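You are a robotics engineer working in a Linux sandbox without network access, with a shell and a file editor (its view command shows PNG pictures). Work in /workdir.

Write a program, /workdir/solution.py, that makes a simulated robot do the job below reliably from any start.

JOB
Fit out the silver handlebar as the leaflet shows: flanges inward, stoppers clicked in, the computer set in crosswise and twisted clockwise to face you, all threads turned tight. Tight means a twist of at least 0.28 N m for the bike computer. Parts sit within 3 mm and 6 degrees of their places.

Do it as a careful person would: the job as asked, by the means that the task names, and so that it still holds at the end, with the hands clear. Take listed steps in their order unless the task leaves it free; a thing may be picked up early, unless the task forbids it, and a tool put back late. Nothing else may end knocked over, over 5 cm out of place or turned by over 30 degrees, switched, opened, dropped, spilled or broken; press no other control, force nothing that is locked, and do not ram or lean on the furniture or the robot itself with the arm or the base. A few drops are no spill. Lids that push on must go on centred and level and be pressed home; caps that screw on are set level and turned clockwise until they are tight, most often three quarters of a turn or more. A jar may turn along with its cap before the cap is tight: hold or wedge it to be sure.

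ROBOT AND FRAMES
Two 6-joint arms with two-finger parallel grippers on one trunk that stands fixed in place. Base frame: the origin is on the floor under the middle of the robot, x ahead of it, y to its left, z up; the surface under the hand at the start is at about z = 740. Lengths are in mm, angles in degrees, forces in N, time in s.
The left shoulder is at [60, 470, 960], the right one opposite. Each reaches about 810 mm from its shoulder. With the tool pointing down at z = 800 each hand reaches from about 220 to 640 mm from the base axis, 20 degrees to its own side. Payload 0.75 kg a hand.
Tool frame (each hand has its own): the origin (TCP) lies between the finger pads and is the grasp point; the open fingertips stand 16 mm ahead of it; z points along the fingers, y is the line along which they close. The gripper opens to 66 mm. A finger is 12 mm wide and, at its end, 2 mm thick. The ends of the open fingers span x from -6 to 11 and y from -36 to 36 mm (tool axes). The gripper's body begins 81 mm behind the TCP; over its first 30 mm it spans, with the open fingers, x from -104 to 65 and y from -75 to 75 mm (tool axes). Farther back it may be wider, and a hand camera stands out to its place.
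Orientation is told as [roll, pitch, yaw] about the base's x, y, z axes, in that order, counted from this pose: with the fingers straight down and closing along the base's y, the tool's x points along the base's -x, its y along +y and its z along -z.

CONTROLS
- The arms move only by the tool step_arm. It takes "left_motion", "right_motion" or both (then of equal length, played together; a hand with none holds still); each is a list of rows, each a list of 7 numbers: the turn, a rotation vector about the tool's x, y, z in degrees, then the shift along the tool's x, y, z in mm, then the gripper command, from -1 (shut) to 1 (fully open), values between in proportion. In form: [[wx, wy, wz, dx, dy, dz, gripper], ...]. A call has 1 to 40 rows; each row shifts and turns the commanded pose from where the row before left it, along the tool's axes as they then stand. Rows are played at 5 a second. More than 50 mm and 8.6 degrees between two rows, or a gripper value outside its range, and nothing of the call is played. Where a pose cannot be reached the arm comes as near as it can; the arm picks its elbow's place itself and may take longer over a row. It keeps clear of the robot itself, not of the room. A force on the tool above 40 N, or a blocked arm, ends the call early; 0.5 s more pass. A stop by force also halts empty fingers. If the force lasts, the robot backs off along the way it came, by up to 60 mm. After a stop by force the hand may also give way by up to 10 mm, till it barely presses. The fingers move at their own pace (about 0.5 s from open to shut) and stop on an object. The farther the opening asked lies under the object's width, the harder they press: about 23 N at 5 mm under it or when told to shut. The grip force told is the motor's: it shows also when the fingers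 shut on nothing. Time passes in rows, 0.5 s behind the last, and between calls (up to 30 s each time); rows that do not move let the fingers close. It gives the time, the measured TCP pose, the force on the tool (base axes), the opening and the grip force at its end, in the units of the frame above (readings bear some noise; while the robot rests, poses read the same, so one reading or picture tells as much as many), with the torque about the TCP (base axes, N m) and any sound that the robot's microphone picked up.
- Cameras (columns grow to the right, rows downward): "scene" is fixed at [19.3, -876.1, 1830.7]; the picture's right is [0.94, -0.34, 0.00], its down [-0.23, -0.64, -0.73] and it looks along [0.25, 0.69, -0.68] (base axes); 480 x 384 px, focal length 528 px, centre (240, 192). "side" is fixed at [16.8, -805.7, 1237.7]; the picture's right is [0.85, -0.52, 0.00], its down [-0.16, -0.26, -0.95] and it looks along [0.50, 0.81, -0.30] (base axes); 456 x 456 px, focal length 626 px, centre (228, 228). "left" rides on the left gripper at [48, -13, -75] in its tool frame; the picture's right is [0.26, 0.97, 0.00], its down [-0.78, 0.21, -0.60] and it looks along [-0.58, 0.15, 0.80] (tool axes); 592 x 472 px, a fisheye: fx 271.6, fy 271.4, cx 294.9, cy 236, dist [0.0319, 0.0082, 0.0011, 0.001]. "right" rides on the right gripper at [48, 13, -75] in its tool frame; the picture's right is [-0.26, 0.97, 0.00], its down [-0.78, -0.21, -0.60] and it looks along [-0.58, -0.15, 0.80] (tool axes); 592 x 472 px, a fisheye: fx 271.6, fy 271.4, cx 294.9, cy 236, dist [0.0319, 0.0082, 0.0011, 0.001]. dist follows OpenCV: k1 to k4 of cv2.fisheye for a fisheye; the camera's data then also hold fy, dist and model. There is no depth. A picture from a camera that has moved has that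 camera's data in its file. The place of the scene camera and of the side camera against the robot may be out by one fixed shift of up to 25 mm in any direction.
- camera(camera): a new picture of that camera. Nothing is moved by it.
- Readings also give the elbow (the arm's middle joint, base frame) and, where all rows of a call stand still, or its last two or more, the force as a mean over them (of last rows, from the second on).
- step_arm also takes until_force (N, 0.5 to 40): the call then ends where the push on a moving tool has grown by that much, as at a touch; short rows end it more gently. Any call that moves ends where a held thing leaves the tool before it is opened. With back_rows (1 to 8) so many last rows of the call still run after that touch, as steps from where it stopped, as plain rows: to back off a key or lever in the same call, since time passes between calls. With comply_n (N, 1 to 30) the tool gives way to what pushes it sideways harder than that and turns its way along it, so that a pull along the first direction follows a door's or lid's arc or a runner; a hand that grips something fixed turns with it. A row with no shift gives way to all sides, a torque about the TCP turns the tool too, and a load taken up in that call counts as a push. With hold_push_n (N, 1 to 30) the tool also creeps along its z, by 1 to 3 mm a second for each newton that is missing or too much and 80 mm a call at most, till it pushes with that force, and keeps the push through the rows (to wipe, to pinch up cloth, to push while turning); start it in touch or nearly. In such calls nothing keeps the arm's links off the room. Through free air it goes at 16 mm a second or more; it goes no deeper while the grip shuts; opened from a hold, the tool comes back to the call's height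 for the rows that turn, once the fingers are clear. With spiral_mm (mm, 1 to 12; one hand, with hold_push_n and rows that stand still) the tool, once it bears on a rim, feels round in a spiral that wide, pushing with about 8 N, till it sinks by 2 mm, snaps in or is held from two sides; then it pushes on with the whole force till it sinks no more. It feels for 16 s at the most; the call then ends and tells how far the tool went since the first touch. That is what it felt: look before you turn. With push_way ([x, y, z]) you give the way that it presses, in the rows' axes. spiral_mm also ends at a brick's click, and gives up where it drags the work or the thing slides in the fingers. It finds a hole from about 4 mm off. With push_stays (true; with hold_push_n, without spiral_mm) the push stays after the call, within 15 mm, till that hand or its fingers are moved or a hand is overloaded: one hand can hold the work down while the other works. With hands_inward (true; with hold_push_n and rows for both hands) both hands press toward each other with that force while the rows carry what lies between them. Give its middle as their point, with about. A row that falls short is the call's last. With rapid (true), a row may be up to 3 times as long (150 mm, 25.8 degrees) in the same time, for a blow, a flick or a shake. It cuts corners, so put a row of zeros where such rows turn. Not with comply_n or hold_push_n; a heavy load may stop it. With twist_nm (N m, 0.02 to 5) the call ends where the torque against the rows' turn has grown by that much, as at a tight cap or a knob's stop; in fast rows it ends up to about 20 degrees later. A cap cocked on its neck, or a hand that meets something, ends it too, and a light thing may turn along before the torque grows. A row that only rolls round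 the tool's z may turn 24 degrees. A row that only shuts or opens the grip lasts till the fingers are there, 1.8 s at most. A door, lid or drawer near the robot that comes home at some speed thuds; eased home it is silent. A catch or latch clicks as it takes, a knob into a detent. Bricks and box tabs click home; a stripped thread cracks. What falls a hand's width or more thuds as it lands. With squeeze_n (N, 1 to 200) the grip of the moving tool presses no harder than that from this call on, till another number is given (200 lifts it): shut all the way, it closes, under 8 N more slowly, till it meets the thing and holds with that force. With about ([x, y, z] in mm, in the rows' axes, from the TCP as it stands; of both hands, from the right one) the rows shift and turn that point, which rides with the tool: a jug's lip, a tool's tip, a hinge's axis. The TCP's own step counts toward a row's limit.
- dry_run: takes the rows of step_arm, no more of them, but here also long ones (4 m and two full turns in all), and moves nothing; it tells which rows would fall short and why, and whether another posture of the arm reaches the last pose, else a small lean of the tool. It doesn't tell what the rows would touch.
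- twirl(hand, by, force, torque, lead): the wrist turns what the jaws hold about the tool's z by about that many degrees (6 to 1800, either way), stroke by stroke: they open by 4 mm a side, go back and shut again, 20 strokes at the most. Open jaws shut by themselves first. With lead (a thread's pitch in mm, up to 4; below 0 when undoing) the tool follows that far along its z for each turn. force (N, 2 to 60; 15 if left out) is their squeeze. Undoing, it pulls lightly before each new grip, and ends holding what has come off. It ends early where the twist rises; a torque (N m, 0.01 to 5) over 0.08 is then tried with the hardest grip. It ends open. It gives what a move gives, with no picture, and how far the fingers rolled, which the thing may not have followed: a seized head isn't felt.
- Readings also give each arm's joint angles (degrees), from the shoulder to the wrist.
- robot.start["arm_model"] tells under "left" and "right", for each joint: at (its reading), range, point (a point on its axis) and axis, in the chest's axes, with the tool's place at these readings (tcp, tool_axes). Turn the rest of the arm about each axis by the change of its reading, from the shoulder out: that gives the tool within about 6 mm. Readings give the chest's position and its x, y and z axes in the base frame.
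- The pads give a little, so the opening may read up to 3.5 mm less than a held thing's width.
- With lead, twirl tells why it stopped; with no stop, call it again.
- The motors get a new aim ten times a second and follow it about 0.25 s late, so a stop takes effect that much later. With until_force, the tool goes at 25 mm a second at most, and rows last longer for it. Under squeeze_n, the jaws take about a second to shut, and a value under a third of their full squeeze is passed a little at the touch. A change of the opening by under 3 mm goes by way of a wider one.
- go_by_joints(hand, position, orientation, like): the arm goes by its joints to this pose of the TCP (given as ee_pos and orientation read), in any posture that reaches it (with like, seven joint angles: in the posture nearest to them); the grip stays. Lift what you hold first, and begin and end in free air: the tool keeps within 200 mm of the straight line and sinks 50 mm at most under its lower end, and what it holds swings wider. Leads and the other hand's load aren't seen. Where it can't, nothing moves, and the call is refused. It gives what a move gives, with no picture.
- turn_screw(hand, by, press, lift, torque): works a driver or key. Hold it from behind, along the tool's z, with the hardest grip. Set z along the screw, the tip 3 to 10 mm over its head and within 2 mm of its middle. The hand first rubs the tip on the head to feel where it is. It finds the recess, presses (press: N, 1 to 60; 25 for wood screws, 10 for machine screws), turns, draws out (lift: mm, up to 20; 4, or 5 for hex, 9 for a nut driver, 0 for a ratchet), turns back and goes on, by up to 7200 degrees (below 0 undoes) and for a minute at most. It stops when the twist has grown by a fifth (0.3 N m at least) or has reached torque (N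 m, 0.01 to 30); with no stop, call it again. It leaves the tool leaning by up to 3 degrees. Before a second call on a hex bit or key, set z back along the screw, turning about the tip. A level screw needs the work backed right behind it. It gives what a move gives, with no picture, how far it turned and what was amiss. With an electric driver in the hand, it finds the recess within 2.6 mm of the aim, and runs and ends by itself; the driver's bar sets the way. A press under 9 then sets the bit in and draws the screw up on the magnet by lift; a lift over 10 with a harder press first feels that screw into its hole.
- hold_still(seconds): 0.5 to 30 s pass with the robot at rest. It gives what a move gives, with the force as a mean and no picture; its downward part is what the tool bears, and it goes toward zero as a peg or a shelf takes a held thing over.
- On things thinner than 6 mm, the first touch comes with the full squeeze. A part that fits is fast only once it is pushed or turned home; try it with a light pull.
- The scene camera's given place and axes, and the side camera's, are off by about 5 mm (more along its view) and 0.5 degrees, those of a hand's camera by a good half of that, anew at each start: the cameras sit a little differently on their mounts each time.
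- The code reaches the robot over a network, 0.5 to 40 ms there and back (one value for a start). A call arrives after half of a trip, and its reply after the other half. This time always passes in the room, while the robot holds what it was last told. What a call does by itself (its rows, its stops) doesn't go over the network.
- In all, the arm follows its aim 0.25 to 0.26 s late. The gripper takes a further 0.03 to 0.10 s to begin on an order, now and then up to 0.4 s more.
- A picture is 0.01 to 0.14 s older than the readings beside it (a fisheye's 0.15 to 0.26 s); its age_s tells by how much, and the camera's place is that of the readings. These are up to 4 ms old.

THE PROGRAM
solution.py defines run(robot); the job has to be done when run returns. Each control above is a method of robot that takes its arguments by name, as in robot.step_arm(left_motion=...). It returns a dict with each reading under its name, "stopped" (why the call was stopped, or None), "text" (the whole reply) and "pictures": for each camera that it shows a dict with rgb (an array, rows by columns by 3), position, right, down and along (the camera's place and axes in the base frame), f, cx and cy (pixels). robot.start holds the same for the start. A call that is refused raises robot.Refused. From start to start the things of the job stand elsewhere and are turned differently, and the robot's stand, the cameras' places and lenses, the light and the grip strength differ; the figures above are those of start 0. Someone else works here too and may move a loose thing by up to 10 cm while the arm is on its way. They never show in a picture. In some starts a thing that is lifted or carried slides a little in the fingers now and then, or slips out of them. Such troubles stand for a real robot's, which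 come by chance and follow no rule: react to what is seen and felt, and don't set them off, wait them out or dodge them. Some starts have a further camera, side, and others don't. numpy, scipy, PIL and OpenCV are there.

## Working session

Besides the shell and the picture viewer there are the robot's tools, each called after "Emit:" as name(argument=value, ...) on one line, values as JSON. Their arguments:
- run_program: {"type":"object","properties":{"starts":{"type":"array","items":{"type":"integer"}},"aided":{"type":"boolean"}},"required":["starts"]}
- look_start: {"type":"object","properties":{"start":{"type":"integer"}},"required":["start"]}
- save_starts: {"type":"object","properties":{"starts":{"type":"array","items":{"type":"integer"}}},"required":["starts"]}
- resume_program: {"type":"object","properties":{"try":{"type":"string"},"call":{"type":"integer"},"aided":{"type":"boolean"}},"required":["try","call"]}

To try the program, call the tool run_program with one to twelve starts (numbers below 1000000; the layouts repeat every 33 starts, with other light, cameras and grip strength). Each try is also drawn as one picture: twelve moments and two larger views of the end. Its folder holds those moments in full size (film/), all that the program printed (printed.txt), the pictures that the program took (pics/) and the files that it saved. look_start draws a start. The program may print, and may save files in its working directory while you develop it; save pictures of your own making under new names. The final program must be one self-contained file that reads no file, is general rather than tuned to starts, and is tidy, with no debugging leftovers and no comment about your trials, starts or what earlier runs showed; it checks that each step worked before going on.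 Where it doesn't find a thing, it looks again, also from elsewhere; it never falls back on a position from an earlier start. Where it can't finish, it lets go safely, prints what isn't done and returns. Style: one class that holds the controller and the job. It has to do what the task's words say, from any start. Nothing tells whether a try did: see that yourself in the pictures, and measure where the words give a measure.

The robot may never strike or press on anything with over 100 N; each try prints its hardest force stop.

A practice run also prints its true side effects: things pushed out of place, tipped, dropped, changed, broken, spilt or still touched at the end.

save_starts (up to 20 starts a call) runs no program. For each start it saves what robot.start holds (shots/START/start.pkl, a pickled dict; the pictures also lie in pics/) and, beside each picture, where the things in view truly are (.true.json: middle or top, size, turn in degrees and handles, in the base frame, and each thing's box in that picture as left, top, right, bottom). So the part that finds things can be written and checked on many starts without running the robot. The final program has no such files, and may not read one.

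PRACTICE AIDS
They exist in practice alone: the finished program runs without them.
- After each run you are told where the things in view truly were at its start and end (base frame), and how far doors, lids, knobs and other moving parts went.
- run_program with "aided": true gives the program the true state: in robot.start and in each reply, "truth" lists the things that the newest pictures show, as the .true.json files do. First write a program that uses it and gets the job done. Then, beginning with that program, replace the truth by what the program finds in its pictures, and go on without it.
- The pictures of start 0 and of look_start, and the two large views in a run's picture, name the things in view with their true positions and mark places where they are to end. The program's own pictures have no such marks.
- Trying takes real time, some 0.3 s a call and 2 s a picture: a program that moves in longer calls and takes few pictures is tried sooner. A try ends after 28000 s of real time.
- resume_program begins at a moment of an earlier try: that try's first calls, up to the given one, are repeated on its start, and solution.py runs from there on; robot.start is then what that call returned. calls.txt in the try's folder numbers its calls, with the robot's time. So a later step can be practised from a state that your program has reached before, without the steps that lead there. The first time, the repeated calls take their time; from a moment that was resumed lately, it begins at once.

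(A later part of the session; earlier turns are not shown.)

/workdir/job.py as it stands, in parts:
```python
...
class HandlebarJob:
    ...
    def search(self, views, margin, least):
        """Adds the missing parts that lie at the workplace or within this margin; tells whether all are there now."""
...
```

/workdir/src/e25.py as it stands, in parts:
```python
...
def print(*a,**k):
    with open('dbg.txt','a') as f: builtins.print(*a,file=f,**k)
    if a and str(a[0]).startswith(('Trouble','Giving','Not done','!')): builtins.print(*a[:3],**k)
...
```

View /workdir/view/a.png

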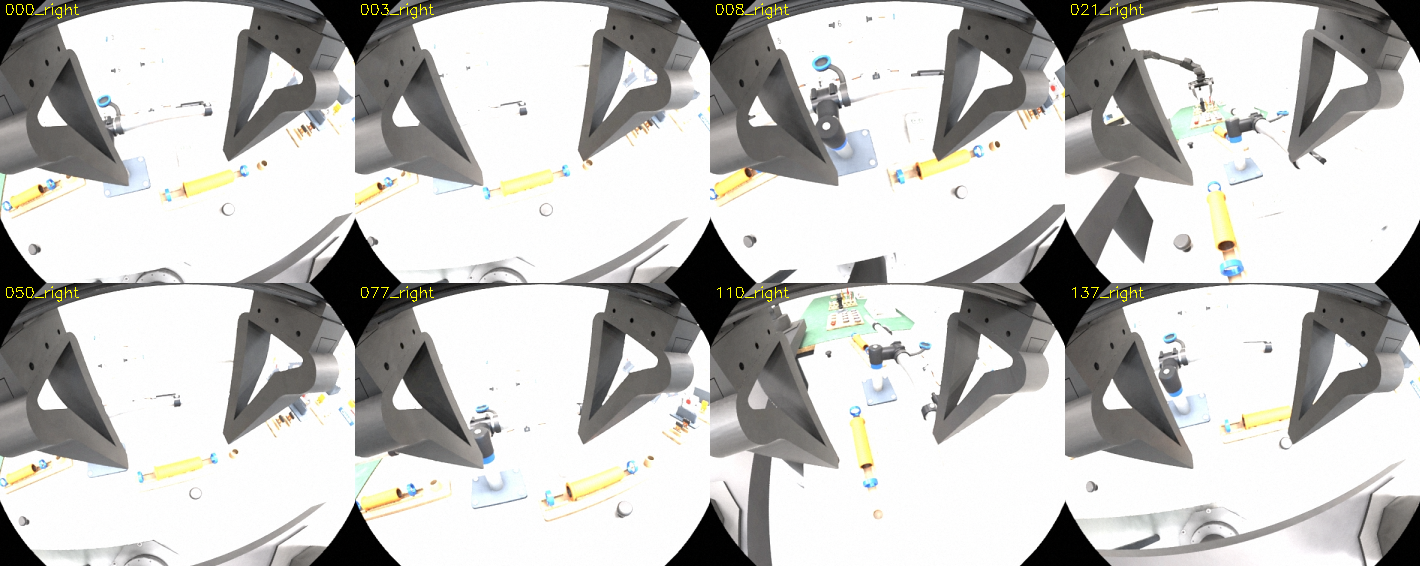

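```bash
cd /workdir; cat > t62.py <<'E'
import glob,cv2,numpy as np,os,re
D={}
for f in glob.glob('runs/*/pics/000_*.png')+glob.glob('shots/*/pics/000_*.png'):
    h=os.path.basename(f)[4:-4]
    if h not in('left','right'): continue
    m=re.search(r'start(\d+)/|shots/(\d+)/',f)
    if not m: continue
    n=int(m.group(1) or m.group(2))
    if (n,h) in D: continue
    im=cv2.imread(f); c=im[60:200,200:400]
    D[n,h]=(int(np.percentile(c,60)),round(float((im.min(2)>245).mean()),2))
print(len({n for n,_ in D}),'starts')
L=sorted(D.items(),key=lambda e:e[1][0]); print(L[:6]); print(L[-14:]); print(np.percentile([v[0] for v in D.values()],[5,25,50,75,95]))
E
python3 t62.py
```

```text
113 starts
[((96, 'right'), (85, 0.0)), ((94, 'right'), (89, 0.0)), ((81, 'right'), (92, 0.0)), ((330013, 'right'), (93, 0.0)), ((330012, 'right'), (97, 0.0)), ((83, 'left'), (97, 0.0))]
[((84, 'right'), (150, 0.0)), ((93, 'right'), (150, 0.01)), ((78, 'left'), (152, 0.01)), ((330029, 'right'), (153, 0.0)), ((330026, 'left'), (153, 0.0)), ((80, 'right'), (153, 0.01)), ((330023, 'left'), (155, 0.0)), ((330022, 'left'), (155, 0.0)), ((69, 'right'), (156, 0.0)), ((68, 'right'), (156, 0.01)), ((330027, 'left'), (164, 0.02)), ((64, 'left'), (167, 0.04)), ((69, 'left'), (189, 0.05)), ((330031, 'right'), (255, 0.59))]
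[ 98.   109.   117.   127.75 151.5 ]
```

Emit:
save_starts(starts=[700000,700001,700002,700003,700004,700005,700006,700007,700008,700009,700010,700011,700012,700013,700014,700015,700016,700017,700018,700019])

```text
shots/700000: start.pkl, pics/000_scene.true.json, pics/000_right.true.json, pics/000_left.true.json, pics/000_side.true.json
shots/700001: start.pkl, pics/000_scene.true.json, pics/000_right.true.json, pics/000_left.true.json, pics/000_side.true.json
shots/700002: start.pkl, pics/000_scene.true.json, pics/000_right.true.json, pics/000_left.true.json, pics/000_side.true.json
shots/700003: start.pkl, pics/000_scene.true.json, pics/000_right.true.json, pics/000_left.true.json, pics/000_side.true.json
shots/700004: start.pkl, pics/000_scene.true.json, pics/000_right.true.json, pics/000_left.true.json, pics/000_side.true.json
shots/700005: start.pkl, pics/000_scene.true.json, pics/000_right.true.json, pics/000_left.true.json, pics/000_side.true.json
shots/700006: start.pkl, pics/000_scene.true.json, pics/000_right.true.json, pics/000_left.true.json, pics/000_side.true.json
shots/700007: start.pkl, pics/000_scene.true.json, pics/000_right.true.json, pics/000_left.true.json, pics/000_side.true.json
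shots/700008: start.pkl, pics/000_scene.true.json, pics/000_right.true.json, pics/000_left.true.json, pics/000_side.true.json
shots/700009: start.pkl, pics/000_scene.true.json, pics/000_right.true.json, pics/000_left.true.json, pics/000_side.true.json
shots/700010: start.pkl, pics/000_scene.true.json, pics/000_right.true.json, pics/000_left.true.json, pics/000_side.true.json
shots/700011: start.pkl, pics/000_scene.true.json, pics/000_right.true.json, pics/000_left.true.json, pics/000_side.true.json
shots/700012: start.pkl, pics/000_scene.true.json, pics/000_right.true.json, pics/000_left.true.json, pics/000_side.true.json
shots/700013: start.pkl, pics/000_scene.true.json, pics/000_right.true.json, pics/000_left.true.json, pics/000_side.true.json
shots/700014: start.pkl, pics/000_scene.true.json, pics/000_right.true.json, pics/000_left.true.json, pics/000_side.true.json
shots/700015: start.pkl, pics/000_scene.true.json, pics/000_right.true.json, pics/000_left.true.json, pics/000_side.true.json
shots/700016: start.pkl, pics/000_scene.true.json, pics/000_right.true.json, pics/000_left.true.json, pics/000_side.true.json
shots/700017: start.pkl, pics/000_scene.true.json, pics/000_right.true.json, pics/000_left.true.json, pics/000_side.true.json
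shots/700018: start.pkl, pics/000_scene.true.json, pics/000_right.true.json, pics/000_left.true.json, pics/000_side.true.json
shots/700019: start.pkl, pics/000_scene.true.json, pics/000_right.true.json, pics/000_left.true.json, pics/000_side.true.json
```

```bash
cd /workdir; python3 t62.py; sed -n 1238,1600p solution.py
```

```text
133 starts
[((96, 'right'), (85, 0.0)), ((94, 'right'), (89, 0.0)), ((700018, 'left'), (91, 0.0)), ((81, 'right'), (92, 0.0)), ((330013, 'right'), (93, 0.0)), ((700005, 'left'), (94, 0.0))]
[((330026, 'left'), (153, 0.0)), ((80, 'right'), (153, 0.01)), ((700008, 'right'), (153, 0.01)), ((330023, 'left'), (155, 0.0)), ((330022, 'left'), (155, 0.0)), ((69, 'right'), (156, 0.0)), ((700007, 'left'), (156, 0.01)), ((68, 'right'), (156, 0.01)), ((700007, 'right'), (160, 0.01)), ((330027, 'left'), (164, 0.02)), ((64, 'left'), (167, 0.04)), ((700009, 'left'), (174, 0.01)), ((69, 'left'), (189, 0.05)), ((330031, 'right'), (255, 0.59))]
[ 97.25 109.   117.   129.   153.  ]
    # ------------------------------------------------------------------ picking up

    def refit(self, part, views):
        """Measures a lying part anew; tells whether it is still about where it was."""
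        solid, best = part["solid"], (None, 0.0)
        for reaches in (CLOSE, (10, 7, 5, 3, 2, 1, 0.7)):
            best = better(best, self.fit(solid, part["pose"], views, (6, 6, 3, 2, 2, 10), reaches=reaches))
            if best[1] > 0.7:
                break
        latest = self.fit(solid, best[0], views[-1:], np.full(6, 0.5), reaches=(1,))[1] if best[1] > 0.5 else 0.0
        if latest > 0.4:
            part["pose"] = best[0]
        return latest > 0.4

    def pick(self, part, plan):
        """Takes the part as planned, looking at it twice on the way in, and draws it clear."""
        hand, way, name, views = plan["hand"], plan["entry"][:3], part["solid"]["name"], []
        self.make_way(hand)
        self.opening[hand] = plan["entry"][3]
        self.travel(hand, shifted(part["pose"] @ plan["grasp"], 70 * way))
        for off in (24, 0):
            views.append(self.look(hand))
            if not self.refit(part, views):
                raise RuntimeError(f"the {name} is not where it was")
            T = part["pose"] @ plan["grasp"]
            if self.slide(hand, shifted(T, off * way), 10 if off else 5):
                raise RuntimeError(f"the {hand} hand was stopped on its way to the {name}")
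        self.settle(hand, T, 1.0, 3)
        width = self.fingers(hand, 0)
        if abs(width - part["solid"]["across"] + 2) > 4.5:
            self.fingers(hand, plan["entry"][3])
            self.slide(hand, shifted(T, 70 * way))
            raise RuntimeError(f"the fingers did not close on the {name}")
        planned, middle = inverse(plan["grasp"]), (inverse(self.tool(hand)) @ part["pose"])[:3, 3]
        part["in_hand"] = axis_frame(middle * (1, 0, 1), planned[:3, 2] * (1, 0, 1), planned[:3, 1])
        if part["solid"] is COLLAR and part["in_hand"][0, 2] < 0:
            part["in_hand"] = part["in_hand"] @ frame(about(1, np.pi))
        raised = shifted(self.tool(hand), 7 * EZ)
        if "seat" in part and not self.comes_free(hand):
            part["turned"] = True
            self.let_go(hand)
            raise RuntimeError(f"the {name} is locked in its seat")
        part["origin"], part["pose"], self.held[hand] = part["pose"], None, part
        part.pop("seat", None)
        if self.slide(hand, raised, 5) or self.slide(hand, shifted(raised, 55 * way)):
            raise RuntimeError(f"the {hand} hand was stopped while lifting the {name}")

    def comes_free(self, hand):
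        """Pulls lightly upward on what the fingers hold; tells whether it came."""
        T = self.tool(hand)
        self.press(hand, T, 6 * EZ, T[:3, 3])
        risen = self.tool(hand)[2, 3] - T[2, 3]
        self.relax(hand)
        return risen > 4

    def check_hold(self, hand, view):
        """Measures how the part lies in the fingers; tells whether it could."""
        part, tool = self.held[hand], self.pose(hand, view["q"] + self.offset[hand])
        best, middle = (None, 0.0), part["in_hand"][:3, 3]
        for angle in (0, 15, -15, 30, -30, 50, -50, 75, -75):
            for x, z in ((0, 0), (0, 6), (6, 0), (-6, 0), (0, -6)):
                if best[1] < 0.85:
                    guess = tool @ frame(about(1, angle * DEG), middle + (x, 0, z)) @ frame(p=-middle) @ part["in_hand"]
                    T, share = self.fit(part["solid"], guess, [view], (4, 0.7, 4, 3, 10, 3), tool, CLOSE)
                    best = (T, share) if share > best[1] + 0.04 else best
        if best[1] > 0.5:
            part["in_hand"] = inverse(tool) @ best[0]
        return best[1] > 0.5

    def set_down(self, hand, T, way, opening):
        """Lays the held part down with the tool at T."""
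        part = self.held[hand]
        self.travel(hand, shifted(T, 8 * EZ + 50 * way))
        self.slide(hand, shifted(T, 8 * EZ))
        self.slide(hand, shifted(T, -2 * EZ), 3, free=False)
        part["pose"], self.held[hand] = self.tool(hand) @ part["in_hand"], None
        self.fingers(hand, opening)
        self.slide(hand, shifted(self.tool(hand), 60 * way))

    def lay_aside(self, hand):
        """Puts the held part back where it came from, or else on a clear spot of the table."""
        part = self.held[hand]
        ways = [part["origin"]] + [downward((0, 0, 0), 0, lean) @ part["in_hand"] for lean in (0, 30, -30)]
        places = [part["origin"][None]] + [self.free_places(part, pose) for pose in ways]
        tools = np.vstack(places) @ inverse(part["in_hand"])
        prices = np.repeat([0, 40, 80, 80, 80], [len(some) for some in places])
        costs, exits = self.grasp_costs(hand, part, tools, prices)
        if costs.min() == np.inf:
            raise RuntimeError(f"there is no place for the {part['solid']['name']}")
        self.set_down(hand, tools[costs.argmin()], exits[costs.argmin(), :3], exits[costs.argmin(), 3])

    def stage(self, part, uses):
        """Plans a pick that suits the part's use, first moving the part to a better place if need be."""
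        ideal = min(prices.min() for _, prices in uses.values())
        bearable = ideal + (8 if part["solid"] in (STOPPER, COMPUTER) else 40)
        for _ in range(4):
            plan = self.plan_pick(part, uses)
            relay = self.plan_relay(part, uses) if plan["cost"] > bearable else plan
            awkward = min(plan["cost"], relay["cost"]) > bearable
            if awkward and part["solid"] is COMPUTER and "seat" not in part and self.swivel(part):
                continue
            if relay["cost"] + 6 >= plan["cost"]:
                break
            self.pick(part, relay)
            self.set_down(relay["hand"], relay["place"] @ relay["grasp"], relay["exit"][:3], relay["exit"][3])
        else:
            plan = self.plan_pick(part, uses)
        if plan["cost"] == np.inf:
            raise RuntimeError(f"no hand can get at the {part['solid']['name']}")
        return plan

    # ------------------------------------------------------------------ fitting out the bar

    def on_bar(self, hand, s):
        """The pose on the bar's axis that lies so far in from its end."""
        return self.ends[hand] @ frame(p=s * EZ)

    def station(self, hand, T):
        """How far in from the bar's end T lies."""
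        return (inverse(self.ends[hand]) @ T)[2, 3]

    def sight_end(self, hand):
        """Measures the bar's end closely, with the camera of the hand that will work on it."""
        self.opening[hand], views = OPEN, []
        for roll in (-15, 30, 5):
            self.travel(hand, drawn_back(holding(self.ends[hand], 5, SIDE[hand] * roll, 15), 40))
            views.append(self.look(hand))
        T, share = self.fit(BAR_END, self.ends[hand], views, (4, 4, 4, 0.5, 0.7, 0.1), self.ends[hand])
        if share > 0.4:
            self.ends[hand] = axis_frame(T[:3, 3], T[:3, 2], EZ)

    def seen_on_bar(self, hand, solid, near, views, play=0.7):
        """Fits a part's outline on the bar, near that station and cocked by about play degrees at most."""
        shapes = [STOPPER_HEAD if solid is STOPPER else dict(solid, shaft=11.1)]
        if solid is COLLAR and near < 20:
            shapes.append(BUTTED_COLLAR)
        spread = 1.5, 1.5, 5, play, play, 0.1
        best = better(*(self.fit(shape, self.on_bar(hand, near + off), views, spread, self.ends[hand], CLOSE)
                        for shape in shapes for off in (0, -5, -10, -18, 5)))
        return best

    def locate_on_bar(self, hand, part):
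        """Measures where on the bar a part sits, from here and else from other sides; gives its station."""
        views = []
        for roll in (None, 20, -20):
            if roll:
                self.opening[hand] = OPEN
                self.travel(hand, drawn_back(holding(part["pose"], -25, roll, 15), 55))
            views = views[-1:] + [self.look(hand)]
            T, share = self.seen_on_bar(hand, part["solid"], self.station(hand, part["pose"]), views)
            if share > (0.45 if roll else 0.55):
                part["pose"] = axis_frame(T[:3, 3], self.ends[hand][:3, 2], EZ)
                return self.station(hand, T)
        self.parts = [other for other in self.parts if other is not part]
        raise RuntimeError(f"the {part['solid']['name']} is not on the bar")

    def offered(self, hand, lined_up, tilt, place):
        """The tool pose that holds the part nose down by that tilt, with its front at that place from the bar's end."""
        part, end = self.held[hand], self.ends[hand]
        front = frame(p=-part["solid"]["tubes"][-1][1] * EZ)
        return end @ frame(about(0, tilt * DEG), place) @ front @ inverse(end) @ lined_up @ inverse(part["in_hand"])

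    def line_up(self, hand, seat, tilt, place):
        """Brings the held part before the bar's end; gives its pose were it level and at that end."""
        part = self.held[hand]
        for _ in range(4):
            cost, T, part["reach"] = self.mounting(hand, part["solid"], part["in_hand"], seat)
            if cost == np.inf:
                break
            lined_up = T @ part["in_hand"]
            self.travel(hand, self.offered(hand, lined_up, tilt, place - 17 * EZ))
            seen = self.check_hold(hand, self.look(hand))
            T = self.offered(hand, lined_up, tilt, place - EZ)
            swing = np.abs(difference(T, self.tool(hand))[3:]).max()
            if seen and swing < 8 * DEG and self.leeway(hand, self.joints(hand, T)) > 0:
                self.slide(hand, T, 4)
                self.settle(hand, T, 0.7)
                return lined_up
        raise RuntimeError(f"the {part['solid']['name']} cannot be lined up with the bar")

    def entered(self, hand):
        """How far the held part's front has passed the bar's end."""
        return self.station(hand, self.carried(hand)) + self.held[hand]["solid"]["tubes"][-1][1]

    def started(self, hand):
        """Whether the held part is on the bar, by how far the hand has got and, for a ring, also by its looks."""
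        part, end = self.held[hand], self.ends[hand]
        solid, T, share = part["solid"], self.carried(hand), 1.0
        if self.entered(hand) < 3:
            return False
        if solid is not STOPPER:
            T, share = self.seen_on_bar(hand, solid, self.station(hand, T), [self.look(hand)], 4)
        tip = apply(inverse(end) @ T, solid["tubes"][-1][1] * EZ)
        if share < 0.6 or tip[2] < 4 or np.hypot(*tip[:2]) > 4 or T[:3, 2] @ end[:3, 2] < np.cos(9 * DEG):
            return False
        part["in_hand"] = inverse(self.tool(hand)) @ T
        return True

    def thread(self, hand, seat):
        """Starts the held part on the bar: a ring is hooked over the end and levelled, a stopper circles in."""
        part, end = self.held[hand], self.ends[hand]
        for aside, up in ((0, 0.3), (0, 1.6), (0, -1), (1.2, 0.3), (-1.2, 0.3)):
            stages = np.array(PLUGGING if part["solid"] is STOPPER else HOOKING) + (0, aside, up, 0, 0, 0)
            lined_up, path = self.line_up(hand, seat, stages[0, 0], stages[0, 1:4]), []
            for tilt, *place, push, down in np.linspace(stages[:-1], stages[1:], 5, axis=1)[:, 1:].reshape(-1, 6):
                T = self.offered(hand, lined_up, tilt, place)
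                path.append(self.loaded(hand, T, push * end[:3, 2] - down * EZ, end[:3, 3]))
            part["seat"] = hand, seat
            self.follow({hand: path}, free=False)
            if self.started(hand) or self.clicked:
                return
            self.draw_off(hand)
        raise RuntimeError(f"the {part['solid']['name']} does not go on the bar")

    def draw_off(self, hand):
        """Draws the held part back till it is clear of the bar's end."""
        self.relax(hand)
        self.slide(hand, shifted(self.tool(hand), -(self.entered(hand) + 20) * self.ends[hand][:3, 2]), 5, free=False)
        self.held[hand]["pose"] = None
        del self.held[hand]["seat"]

    def wiggle(self, hand, T, force, at):
        """Frees a ring that has jammed on the bar, by swinging it a little about that point while pushing."""
        swings = frame(about(2, np.array([0, 0, 1.2, 2.5, 0, -2.5, -1.2, 0]) * DEG), at) @ frame(p=-at) @ T
        path = [self.loaded(hand, pose, min(k, 1) * force, at) for k, pose in enumerate(swings)]
        self.follow({hand: path}, free=False)

    def push_along(self, hand, goal, home):
        """Slides the held part in along the bar to that station, presses it home if told to, and lets it go."""
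        part, axis = self.held[hand], self.ends[hand][:3, 2]
        front, up = part["solid"]["tubes"][-1][1], self.carried(hand)[:3, 1]

        def lined_up():
            """The part's station and middle, and the tool pose in which it lies true on the bar there."""
            P = self.carried(hand)
            guided = np.clip(self.station(hand, P) + front, 0, 2 * front)
            bearing = front - guided / 2
            if guided < 35:
                P = axis_frame(apply(P, bearing * EZ) - bearing * axis, axis, up)
            return self.station(hand, P), P[:3, 3], P @ inverse(part["in_hand"])

        s, at, T = lined_up()
        for _ in range(16):
            before, stroke = s, min(goal - s, 16 if s < 0 else 30)
            if stroke < 2.5:
                break
            self.slide(hand, shifted(T, stroke * axis), 5, free=False)
            s, at, T = lined_up()
            if s - before < 0.4 * stroke and goal - s > 5:
                self.wiggle(hand, T, 7 * axis, at)
                s, at, T = lined_up()
            if s - before < 1:
                break
        if goal - s > 5 and self.entered(hand) < 8:
            self.draw_off(hand)
            raise RuntimeError(f"the {part['solid']['name']} sticks at the bar's end")
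        if home:
            self.press(hand, T, 7 * axis, at)
        self.relax(hand)
        part["pressed"] = home
        part["pose"], self.held[hand] = self.on_bar(hand, self.station(hand, self.carried(hand))), None
        self.fingers(hand, RELEASE)
        self.slide(hand, drawn_back(self.tool(hand), 40))

    def reach_on_bar(self, hand, part, hold):
        """The tool pose for this hold on a part that is on the bar, from which the part can be pushed to its seat."""
        cost, T = self.threading(hand, inverse(hold), np.array([self.station(hand, part["pose"]), part["seat"][1]]))
        if cost == np.inf:
            raise RuntimeError(f"the {part['solid']['name']} cannot be reached on the bar")
        return shifted(T, (part["pose"] - self.ends[hand])[:3, 3])

    def regrip(self, hand, part):
        """Takes a part that is on the bar anew, with no finger ahead of it."""
        pitch, depth = (45, 7) if part["solid"] is STOPPER else (12, 3)
        hold = holding(np.eye(4), 25 if part["solid"] is GRIP else flush(pitch, depth) - 0.7, 0, pitch, depth)
        T = self.reach_on_bar(hand, part, hold)
        self.opening[hand] = RELEASE
        self.travel(hand, drawn_back(T, 35))
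        self.slide(hand, T, 6)
        self.settle(hand, T, 0.8, 2)
        self.fingers(hand, 0)
        part["in_hand"], self.held[hand] = inverse(hold), part

    def click_in(self, hand, part):
        """Pushes on a stopper's head with the shut fingertips until it clicks."""
        axis, T = self.ends[hand][:3, 2], self.reach_on_bar(hand, part, holding(np.eye(4), -9, 0, 45, 15))
        self.opening[hand] = 0
        self.travel(hand, shifted(T, -18 * axis))
        self.slide(hand, shifted(T, -4 * axis), 5)
        self.settle(hand, shifted(T, -4 * axis), 1.5, 2)
        T = shifted(T, (part["seat"][1] - self.station(hand, part["pose"])) * axis)
        self.slide(hand, shifted(T, -2 * axis), 3, free=False)
        for force in (9, 14, 19):
            self.press(hand, T, force * axis, apply(T, 15 * EZ))
            if self.clicked:
                break
        self.slide(hand, shifted(T, -15 * axis), 5, free=False)
        self.opening[hand] = RELEASE
        self.travel(hand, drawn_back(T, 40))

    def choose(self, hand, solid, seat):
        """The part that is laid out for this seat: on this hand's side, and an inner collar by its grip's flange."""
        lying = [part for part in self.parts if "seat" not in part]
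        lying.sort(key=lambda part: -SIDE[hand] * part["pose"][1, 3])
        grips, own = ([part for part in lying if part["solid"] is kind] for kind in (GRIP, solid))
        if not own:
            raise RuntimeError(f"no {solid['name']} was found")
        if seat == SEATS[0][2] and grips:
            return min(own[:2], key=lambda part: np.linalg.norm(part["pose"][:3, 3] - apply(grips[0]["pose"], 94 * EZ)))
        return own[0]

    def fit_part(self, hand, solid, seat):
        """Puts a part of this kind on its seat, or finishes seating the one that is there."""
        part = next((part for part in self.parts if part.get("seat") == (hand, seat)), None)
        self.make_way(hand)
        if part is None:
            if seat == SEATS[0][2]:
                self.sight_end(hand)
            part = self.choose(hand, solid, seat)
            grasps = self.grasps(solid, lambda in_hand: self.mounting(hand, solid, in_hand, seat)[0])
            self.pick(part, self.stage(part, {hand: grasps}))
            self.clicked = False
            self.thread(hand, seat)
            self.push_along(hand, *((seat, True) if solid is GRIP else (min(part["reach"], seat - 4), False)))
        for _ in range(4):
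            gap = seat - self.locate_on_bar(hand, part)
            if self.clicked if solid is STOPPER else gap < 2.5 and part.get("pressed"):
                return
            if solid is STOPPER and gap < 12:
                self.click_in(hand, part)
            else:
                self.regrip(hand, part)
                self.push_along(hand, *((seat - 4, False) if solid is STOPPER else (seat, True)))
        raise RuntimeError(f"the {solid['name']} does not go home")

    # ------------------------------------------------------------------ fitting the computer

    def in_socket(self, hand, yaw, height=0.0):
        """The computer's pose in or over the mount as this hand sees it; at yaw 0 it faces the rider."""
        place = np.multiply.outer(SET_IN + np.asarray(height), EZ)
        return self.sockets[hand] @ frame(about(2, np.asarray(yaw) * DEG), place)

    def nearer_hand(self):
        """The hand on whose side the mount stands."""
        return "left" if self.stand[1, 3] > 0 else "right"

    def bearing(self, hand):
        """The direction from this hand's shoulder to the mount."""
        x, y, _ = self.stand[:3, 3] - self.shoulder[hand]
        return np.arctan2(y, x) / DEG

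    def poised(self, hand, tilt, height):
        """The computer's pose crosswise over the mount, tipped toward the robot about the ring's near rim."""
        rim = np.array([0, 17, -SET_IN])
        return self.in_socket(hand, CROSSWISE, height) @ frame(about(0, -np.asarray(tilt) * DEG), rim) @ frame(p=-rim)

    def setting(self, hand, in_hand):
        """What it costs to set the computer in when it is held like that, and how far it is tipped for it."""
        tilts = np.arange(0, 37, 2.0)
        q = self.joints(hand, self.poised(hand, tilts[:, None], np.array([1, 25])) @ inverse(in_hand))
        cost = (tilts / 11) ** 2 + self.strain(hand, q).max(1)
        some = cost < np.inf
        if some.any():
```

```bash
cd /workdir; sed -n 1600,1917p solution.py
```

```text
        if some.any():
            cost[some] += self.crowding(*(gap.min(1) for gap in self.gaps(hand, q[some], 58, self.fixtures)))
        return cost.min(), tilts[cost.argmin()]

    def view_mount(self, hand, swing=0.0):
        """A picture of the mount from above and behind."""
        self.make_way(hand)
        R = about(2, (self.bearing(hand) + swing) * DEG)
        for back in range(35, 200, 10):
            T = downward(self.stand[:3, 3] + R @ (-back, 0, 62), self.bearing(hand) + swing, 25)
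            if self.leeway(hand, self.joints(hand, T)) > 8:
                break
        self.travel(hand, T)
        return self.look(hand)

    def sight_socket(self, hand, views):
        """Measures the mount closely with this hand's camera."""
        T, share = self.fit(MOUNT, self.sockets[hand], views, (3, 3, 2, 0.5, 0.5, 0.1))
        if share > 0.5:
            self.sockets[hand] = frame(self.stand[:3, :3], T[:3, 3])

    def read_computer(self, part):
        """Looks at the computer on the mount and notes its yaw; tells whether it sits in the socket."""
        hand = self.nearer_hand()
        yaw, views, others = part["yaw"], [], [other for other in self.parts if other is not part]
        spread = 3, 3, 1, 3, 3, 10
        for swing in (0, 20, -20):
            views.append(self.view_mount(hand, swing))
            best = (None, 0.0)
            for off in sorted(range(-180, 180, 12), key=abs):
                best = better(best, self.fit(COMPUTER, self.in_socket(hand, yaw + off), views, spread))
                if best[1] > 0.8:
                    break
            if best[1] > 0.55:
                best = better(best, self.fit(COMPUTER, best[0] @ END_FOR_END, views, spread))
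                local = inverse(self.in_socket(hand, yaw)) @ best[0]
                part["pose"], part["yaw"] = best[0], yaw + np.arctan2(local[1, 0], local[0, 0]) / DEG
                self.parts = others + [part]
                return np.hypot(*local[:2, 3]) < 3 and local[2, 3] < 2 and local[2, 2] > np.cos(4 * DEG)
        self.parts = others
        raise RuntimeError("the computer is not on the mount")

    def hover(self, hand, tilt):
        """Lowers the computer to just over the mount, checking its hold on the way; tells whether it got there."""
        for height in (8, 2, 2, 2):
            goal = self.poised(hand, tilt, height + max(3 - tilt / 4, 0))
            T = goal @ inverse(self.held[hand]["in_hand"])
            if self.leeway(hand, self.joints(hand, T)) < -2:
                break
            self.slide(hand, T, 4)
            self.settle(hand, T, 0.6 if height < 5 else 1.5)
            seen = self.check_hold(hand, self.look(hand))
            miss = np.abs(difference(self.carried(hand), goal))
            if seen and height < 5 and (miss < (1.3, 1.3, 2, 4 * DEG, 4 * DEG, 1.5 * DEG)).all():
                return True
        return False

    def set_in(self, part):
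        """Takes the computer, holds it crosswise just over the mount and lets it settle into it."""
        uses = {hand: self.grasps(COMPUTER, lambda in_hand: self.setting(hand, in_hand)[0]) for hand in HANDS}
        plan = self.stage(part, uses)
        hand, views = plan["hand"], []
        for looking in () if "seat" in part else (*{self.nearer_hand()} - {hand}, hand):
            self.opening[looking] = OPEN
            views = [self.view_mount(looking, swing) for swing in (-20, 20)]
            self.sight_socket(looking, views)
        self.pick(part, plan)
        for _ in range(3):
            cost, tilt = self.setting(hand, part["in_hand"])
            if cost == np.inf:
                break
            self.travel(hand, self.poised(hand, tilt, 25) @ inverse(part["in_hand"]))
            views.append(self.look(hand))
            self.check_hold(hand, views[-1])
            self.sight_socket(hand, views)
            if self.hover(hand, tilt):
                part.update(seat="mount", yaw=CROSSWISE, turned=False, pose=self.in_socket(hand, CROSSWISE))
                self.let_go(hand)
                return
            self.slide(hand, shifted(self.tool(hand), 20 * EZ), 5)
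        raise RuntimeError("the computer cannot be brought over the mount")

    def let_go(self, hand):
        """Releases the computer on the mount and draws the hand away."""
        self.held[hand] = None
        self.fingers(hand, OPEN)
        self.slide(hand, drawn_up(self.tool(hand), 28))

    def sweep(self, hand, grasp, yaws):
        """The cost of each step of turning the computer through these yaws in this grasp."""
        q = self.joints(hand, self.in_socket(hand, yaws) @ grasp)
        cost = self.strain(hand, q)
        some = cost < np.inf
        if some.any():
            cost[some] += self.crowding(*self.gaps(hand, q[some], 56, self.fixtures)) / 4
        return cost

    def plan_twist(self, lowest):
        """The best hand and grasp to turn the computer down to this yaw, and the highest yaw they can start from."""
        yaws, plans = lowest + np.arange(0, 103, 4.0), []
        for hand in HANDS:
            for lean in (30, 38, 42, 46):
                for along in (-12, -20, -26):
                    for roll in (0, -7, 7, -13, 13, -16, 16):
                        grasp = clasping(0, lean, along, roll, 7 - abs(roll) / 4)
                        cost = np.maximum.accumulate(self.sweep(hand, grasp, yaws))
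                        highest = yaws[cost <= max(cost[4] + 1, 3)].max()
                        plans.append({"cost": cost[4] + (roll / 10) ** 2 + (along / 30) ** 2 - highest / 60,
                                      "hand": hand, "grasp": grasp, "highest": highest})
        return min(plans, key=lambda plan: plan["cost"])

    def twist(self, part, plan, lowest):
        """Turns the computer clockwise in a pinch, to this yaw or against its stop; tells whether it is tight."""
        hand, grasp = plan["hand"], plan["grasp"]
        self.make_way(hand)
        self.opening[hand] = OPEN
        T = self.in_socket(hand, part["yaw"]) @ grasp
        self.travel(hand, drawn_up(T, 32))
        self.slide(hand, T, 5)
        self.settle(hand, T, 1.8, 8)
        self.fingers(hand, 0)
        part["in_hand"], self.held[hand] = inverse(grasp), part
        yaws = np.arange(part["yaw"], lowest, -1.5)
        path = self.joints(hand, self.in_socket(hand, yaws, -4) @ grasp)
        path = path[np.minimum.accumulate(self.leeway(hand, path)) > -3]
        quick, torque = max(np.count_nonzero(yaws > 6), 1), 0.0
        for rows in [path[:quick:2], *path[quick:, None]]:
            self.follow({hand: rows}, free=False)
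            local = inverse(self.stand) @ self.carried(hand)
            part["yaw"], torque = np.arctan2(local[1, 0], local[0, 0]) / DEG, self.reply[hand + "_wrist_torque"][2]
            if torque > 0.7:
                break
        self.let_go(hand)
        return torque > 0.55

    @staticmethod
    def pushing(poses, sense, end, heading, lean, off=0.0):
        """Tool poses whose shut fingertips lie near this end, so far off the side that turns the computer this way."""
        R = downward((0, 0, 0), heading, lean)[:3, :3]
        edges = (SHUT_FINGERS - SHUT_FINGERS[0]) @ R.T
        edges = edges[edges[:, 2] < 6.5] * (1, 1, 0)
        outward, inward = end * poses[..., :3, 0], sense * end * poses[..., :3, 1]
        ahead = inward @ edges.T
        touching = softmax(ahead / 1.5, axis=-1) @ edges
        lever, out = 23 - (touching * outward).sum(-1), 23 + off + ahead.max(-1)
        point = poses[..., :3, 3] + lever[..., None] * outward - out[..., None] * inward - 7.5 * EZ
        return frame(R, point - R @ SHUT_FINGERS[0])

    def plan_nudge(self, part, pose, by, steepest):
        """The best push of a fingertip to turn the computer from this pose by that angle, or as far as one push goes.

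        The fingers point at most steepest degrees away from the way they push.
        """
        sense, blocks = np.sign(by), self.obstacles(part)
        turns = np.linspace(0, by, int(abs(by) / 3) + 2)
        shortfall = np.where(np.abs(turns) > 7, np.abs(turns - by) / 3, np.inf)
        poses = pose @ frame(about(2, turns * DEG))
        plans = [{"cost": np.inf, "hand": HANDS[0]}]
        for hand in HANDS:
            x, y, _ = pose[:3, 3] - self.shoulder[hand]
            for end in (-1, 1):
                for heading in np.arctan2(y, x) / DEG + np.arange(-40, 41, 10):
                    slant = np.arccos(sense * end * poses[:, :3, 1] @ about(2, heading * DEG)[:, 0]) / DEG
                    for lean in (20, 28, 36, 43, 48, 52, 56) if slant[0] < steepest else ():
                        tools = self.pushing(poses, sense, end, heading, lean, np.array([[0], [8]]))
                        q, above = self.joints(hand, tools), self.joints(hand, drawn_up(tools[1], 25))
                        cost = (3 * self.strain(hand, q) + self.crowding(*self.gaps(hand, q, 0, blocks)) / 4).max(0)
                        cost = np.where(slant < steepest, cost + (slant / 55) ** 2, np.inf)
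                        access = self.crowding(*self.gaps(hand, above, 0, blocks)) / 8
                        cost = access[0] + np.maximum.accumulate(cost) + access + shortfall
                        plans.append({"cost": cost.min(), "hand": hand, "how": (sense, end, heading, lean),
                                      "by": turns[cost.argmin()]})
        return min(plans, key=lambda plan: plan["cost"])

    def nudge(self, part, pose, plan):
        """Turns the computer with a fingertip as planned."""
        if plan["cost"] == np.inf:
            raise RuntimeError("no fingertip can reach the computer")
        hand, how, by = plan["hand"], plan["how"], plan["by"]
        self.make_way(hand)
        self.opening[hand] = 0
        T = self.pushing(pose, *how, 7)
        self.travel(hand, drawn_up(T, 25))
        self.slide(hand, drawn_up(T, 6), 5)
        self.settle(hand, T, 1.8, 8)
        push = down = before = 0.0
        for angle in np.r_[np.linspace(0, by, int(abs(by) / 9) + 2), [by] * 8]:
            poses = pose @ frame(about(2, np.linspace(before, angle, 4)[1:] * DEG))
            way = how[0] * how[1] * poses[-1, :3, 1]
            tools = self.pushing(poses, *how)
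            path = [self.loaded(hand, T, push * way - down * EZ, apply(T, 15 * EZ)) for T in tools]
            self.follow({hand: path}, free=False)
            part["pose"], T, before = poses[-1], tools[-1], angle
            lag = (T - self.tool(hand))[:3, 3]
            push, down = np.clip(push + 0.8 * (lag @ way - 1.5), 0, 18), np.clip(down - 0.2 * lag[2], -2, 3)
            if angle == by and lag @ way < 2:
                break
        T = shifted(self.tool(hand), -8 * way)
        self.slide(hand, T, 4)
        self.slide(hand, drawn_up(T, 25))
        self.opening[hand] = OPEN

    def swivel(self, part):
        """Turns the computer on the table if the fingers then get at it much better; tells whether it did."""
        uses = dict.fromkeys(HANDS, self.grasps(COMPUTER, lambda in_hand: 0))
        pose, best = part["pose"], (self.plan_pick(part, uses)["cost"] - 8, None)
        for by in (30, -30, 50, -50, 70, -70) if best[0] > 0 else ():
            plan = self.plan_nudge(part, pose, by, 65)
            if plan["cost"] < best[0]:
                halfway, part["pose"] = pose @ frame(about(2, np.array([0.5, 1]) * plan["by"] * DEG))
                swept = np.vstack([balls_of(COMPUTER, halfway), balls_of(COMPUTER, part["pose"])])
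                if (distances(self.obstacles(part)[1:], swept[:, :3]) > swept[:, 3] - 3).all():
                    cost = plan["cost"] + self.plan_pick(part, uses)["cost"]
                    best = (cost, plan) if cost < best[0] else best
        part["pose"] = pose
        if best[1]:
            self.nudge(part, pose, best[1])
        return best[1] is not None

    def turn_to(self, part, highest):
        """Turns the computer clockwise in the mount till its yaw is at most this, by a fingertip or in a pinch."""
        pinch, stalled = self.plan_twist(highest - 12), False
        for _ in range(7):
            yaw = part["yaw"]
            if yaw < highest + 1:
                return
            plan = self.plan_nudge(part, self.in_socket(pinch["hand"], yaw), highest - 16 - yaw, 115)
            if yaw < pinch["highest"] + 1 and pinch["cost"] < (np.inf if stalled else plan["cost"] - 10):
                self.twist(part, pinch, highest - 14)
            else:
                self.nudge(part, self.in_socket(plan["hand"], yaw), plan)
                part["yaw"] += plan["by"]
            if not self.read_computer(part):
                raise RuntimeError("the computer has come out of the socket")
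            stalled = yaw - part["yaw"] < 4
        raise RuntimeError("the computer does not turn in the mount")

    def fit_computer(self):
        """Sets the computer in crosswise and twists it tight."""
        not_on_table = {"solid": COMPUTER, "seat": "mount", "yaw": CROSSWISE}
        part = next((part for part in self.parts if part["solid"] is COMPUTER), not_on_table)
        seated = "seat" in part and self.read_computer(part)
        if not seated or not (part.get("turned") or abs(part["yaw"] - CROSSWISE) < ASKEW):
            self.set_in(part)
            if not self.read_computer(part) or abs(part["yaw"] - CROSSWISE) > ASKEW:
                raise RuntimeError("the computer has not settled into the socket")
        part["turned"] = True
        plan = self.plan_twist(-6)
        if plan["cost"] == np.inf:
            raise RuntimeError("no hand can twist the computer")
        self.turn_to(part, min(plan["highest"], CAUGHT))
        tight = self.twist(part, plan, -13)
        if not (self.read_computer(part) and tight and abs(part["yaw"]) < ASKEW + 1):
            raise RuntimeError("the computer is not tight")

    # ------------------------------------------------------------------ the job

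    def free_hands(self):
        """Lets go of what the hands hold, on the bar or the mount where it is, else on the table, and parks them."""
        for hand in HANDS:
            part = self.held[hand]
            if part is not None and "seat" not in part:
                self.lay_aside(hand)
            elif part is not None:
                self.relax(hand)
                part["pose"], self.held[hand] = self.carried(hand), None
                self.fingers(hand, part["solid"]["across"] + 14)
                self.slide(hand, drawn_back(self.tool(hand), 40))
        for hand in HANDS:
            self.park(hand)

    def abandon(self, hand):
        """The last resort: lowers the held part as far as there is room under it, and lets it go there."""
        path = self.line(hand, shifted(self.tool(hand), (TABLE - self.carried(hand)[2, 3]) * EZ), 4)
        clear = (self.room(hand, path, self.obstacles()) > -1) & (self.leeway(hand, path) > -4)
        self.held[hand] = None
        self.follow({hand: [self.true_q(hand), *path[np.minimum.accumulate(clear)]]}, free=False)
        self.fingers(hand, OPEN)
        self.slide(hand, drawn_up(self.tool(hand), 50))

    def persist(self, step, *arguments):
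        """Carries out a step; after a mishap it looks over the table again and tries anew. Tells whether it worked."""
        for attempt in range(ATTEMPTS):
            try:
                if self.upset:
                    self.free_hands()
                    self.take_stock(self.survey(SURVEY, SHIFTS[attempt % len(SHIFTS)]))
                self.upset = True
                step(*arguments)
                self.upset = False
                return True
            except self.troubles as trouble:
                print(f"Trouble: {trouble}.")
        return False

    def run(self):
        """Does the job. A step that fails for good ends its own side of the bar, but not the rest."""
        chains = [[(f"the {hand} {name}", self.fit_part, hand, solid, seat) for name, solid, seat in SEATS]
                  for hand in HANDS]
        chains.append([("the computer", self.fit_computer)])
        try:
            self.get_bearings()
            for steps in chains:
                while steps and self.persist(*steps[0][1:]):
                    print(f"Fitted {steps.pop(0)[0]}.")
            self.free_hands()
        except self.troubles as trouble:
            print(f"Giving up: {trouble}.")
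        for hand in HANDS:
            if self.held[hand] is not None:
                with suppress(*self.troubles):
                    self.abandon(hand)
        if any(chains):
            print(f"Not done: {', '.join(step[0] for steps in chains for step in steps)}.")


def run(robot):
    HandlebarJob(robot).run()
```

```bash
cd /workdir; for r in runs/075* runs/076*; do echo $r $(grep -c . $r/calls.txt) ; done; head -5 runs/076_start990013/calls.txt; grep -i "heard\|thud\|click\|snap" runs/076_start990013/calls.txt | head; cat runs/076_start990013/printed.txt
```

```text
runs/075_start330004 479
runs/075_start330010 479
runs/075_start330012 478
runs/075_start330021 444
runs/075_start330022 425
runs/075_start330023 451
runs/076_start330027 459
runs/076_start330031 123
runs/076_start330032 468
runs/076_start990000 429
runs/076_start990013 558
runs/076_start990029 438
1 2.3 s step_arm
2 3.0 s step_arm
3 3.0 s camera
4 3.0 s camera
5 4.8 s step_arm
Trouble: the collar slipped out of the right hand.
Fitted the right inner collar.
Fitted the right grip.
Fitted the right outer collar.
Fitted the right stopper.
Fitted the left inner collar.
Fitted the left grip.
Fitted the left outer collar.
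Trouble: the stopper is not where it was.
Fitted the left stopper.
Fitted the computer.
```

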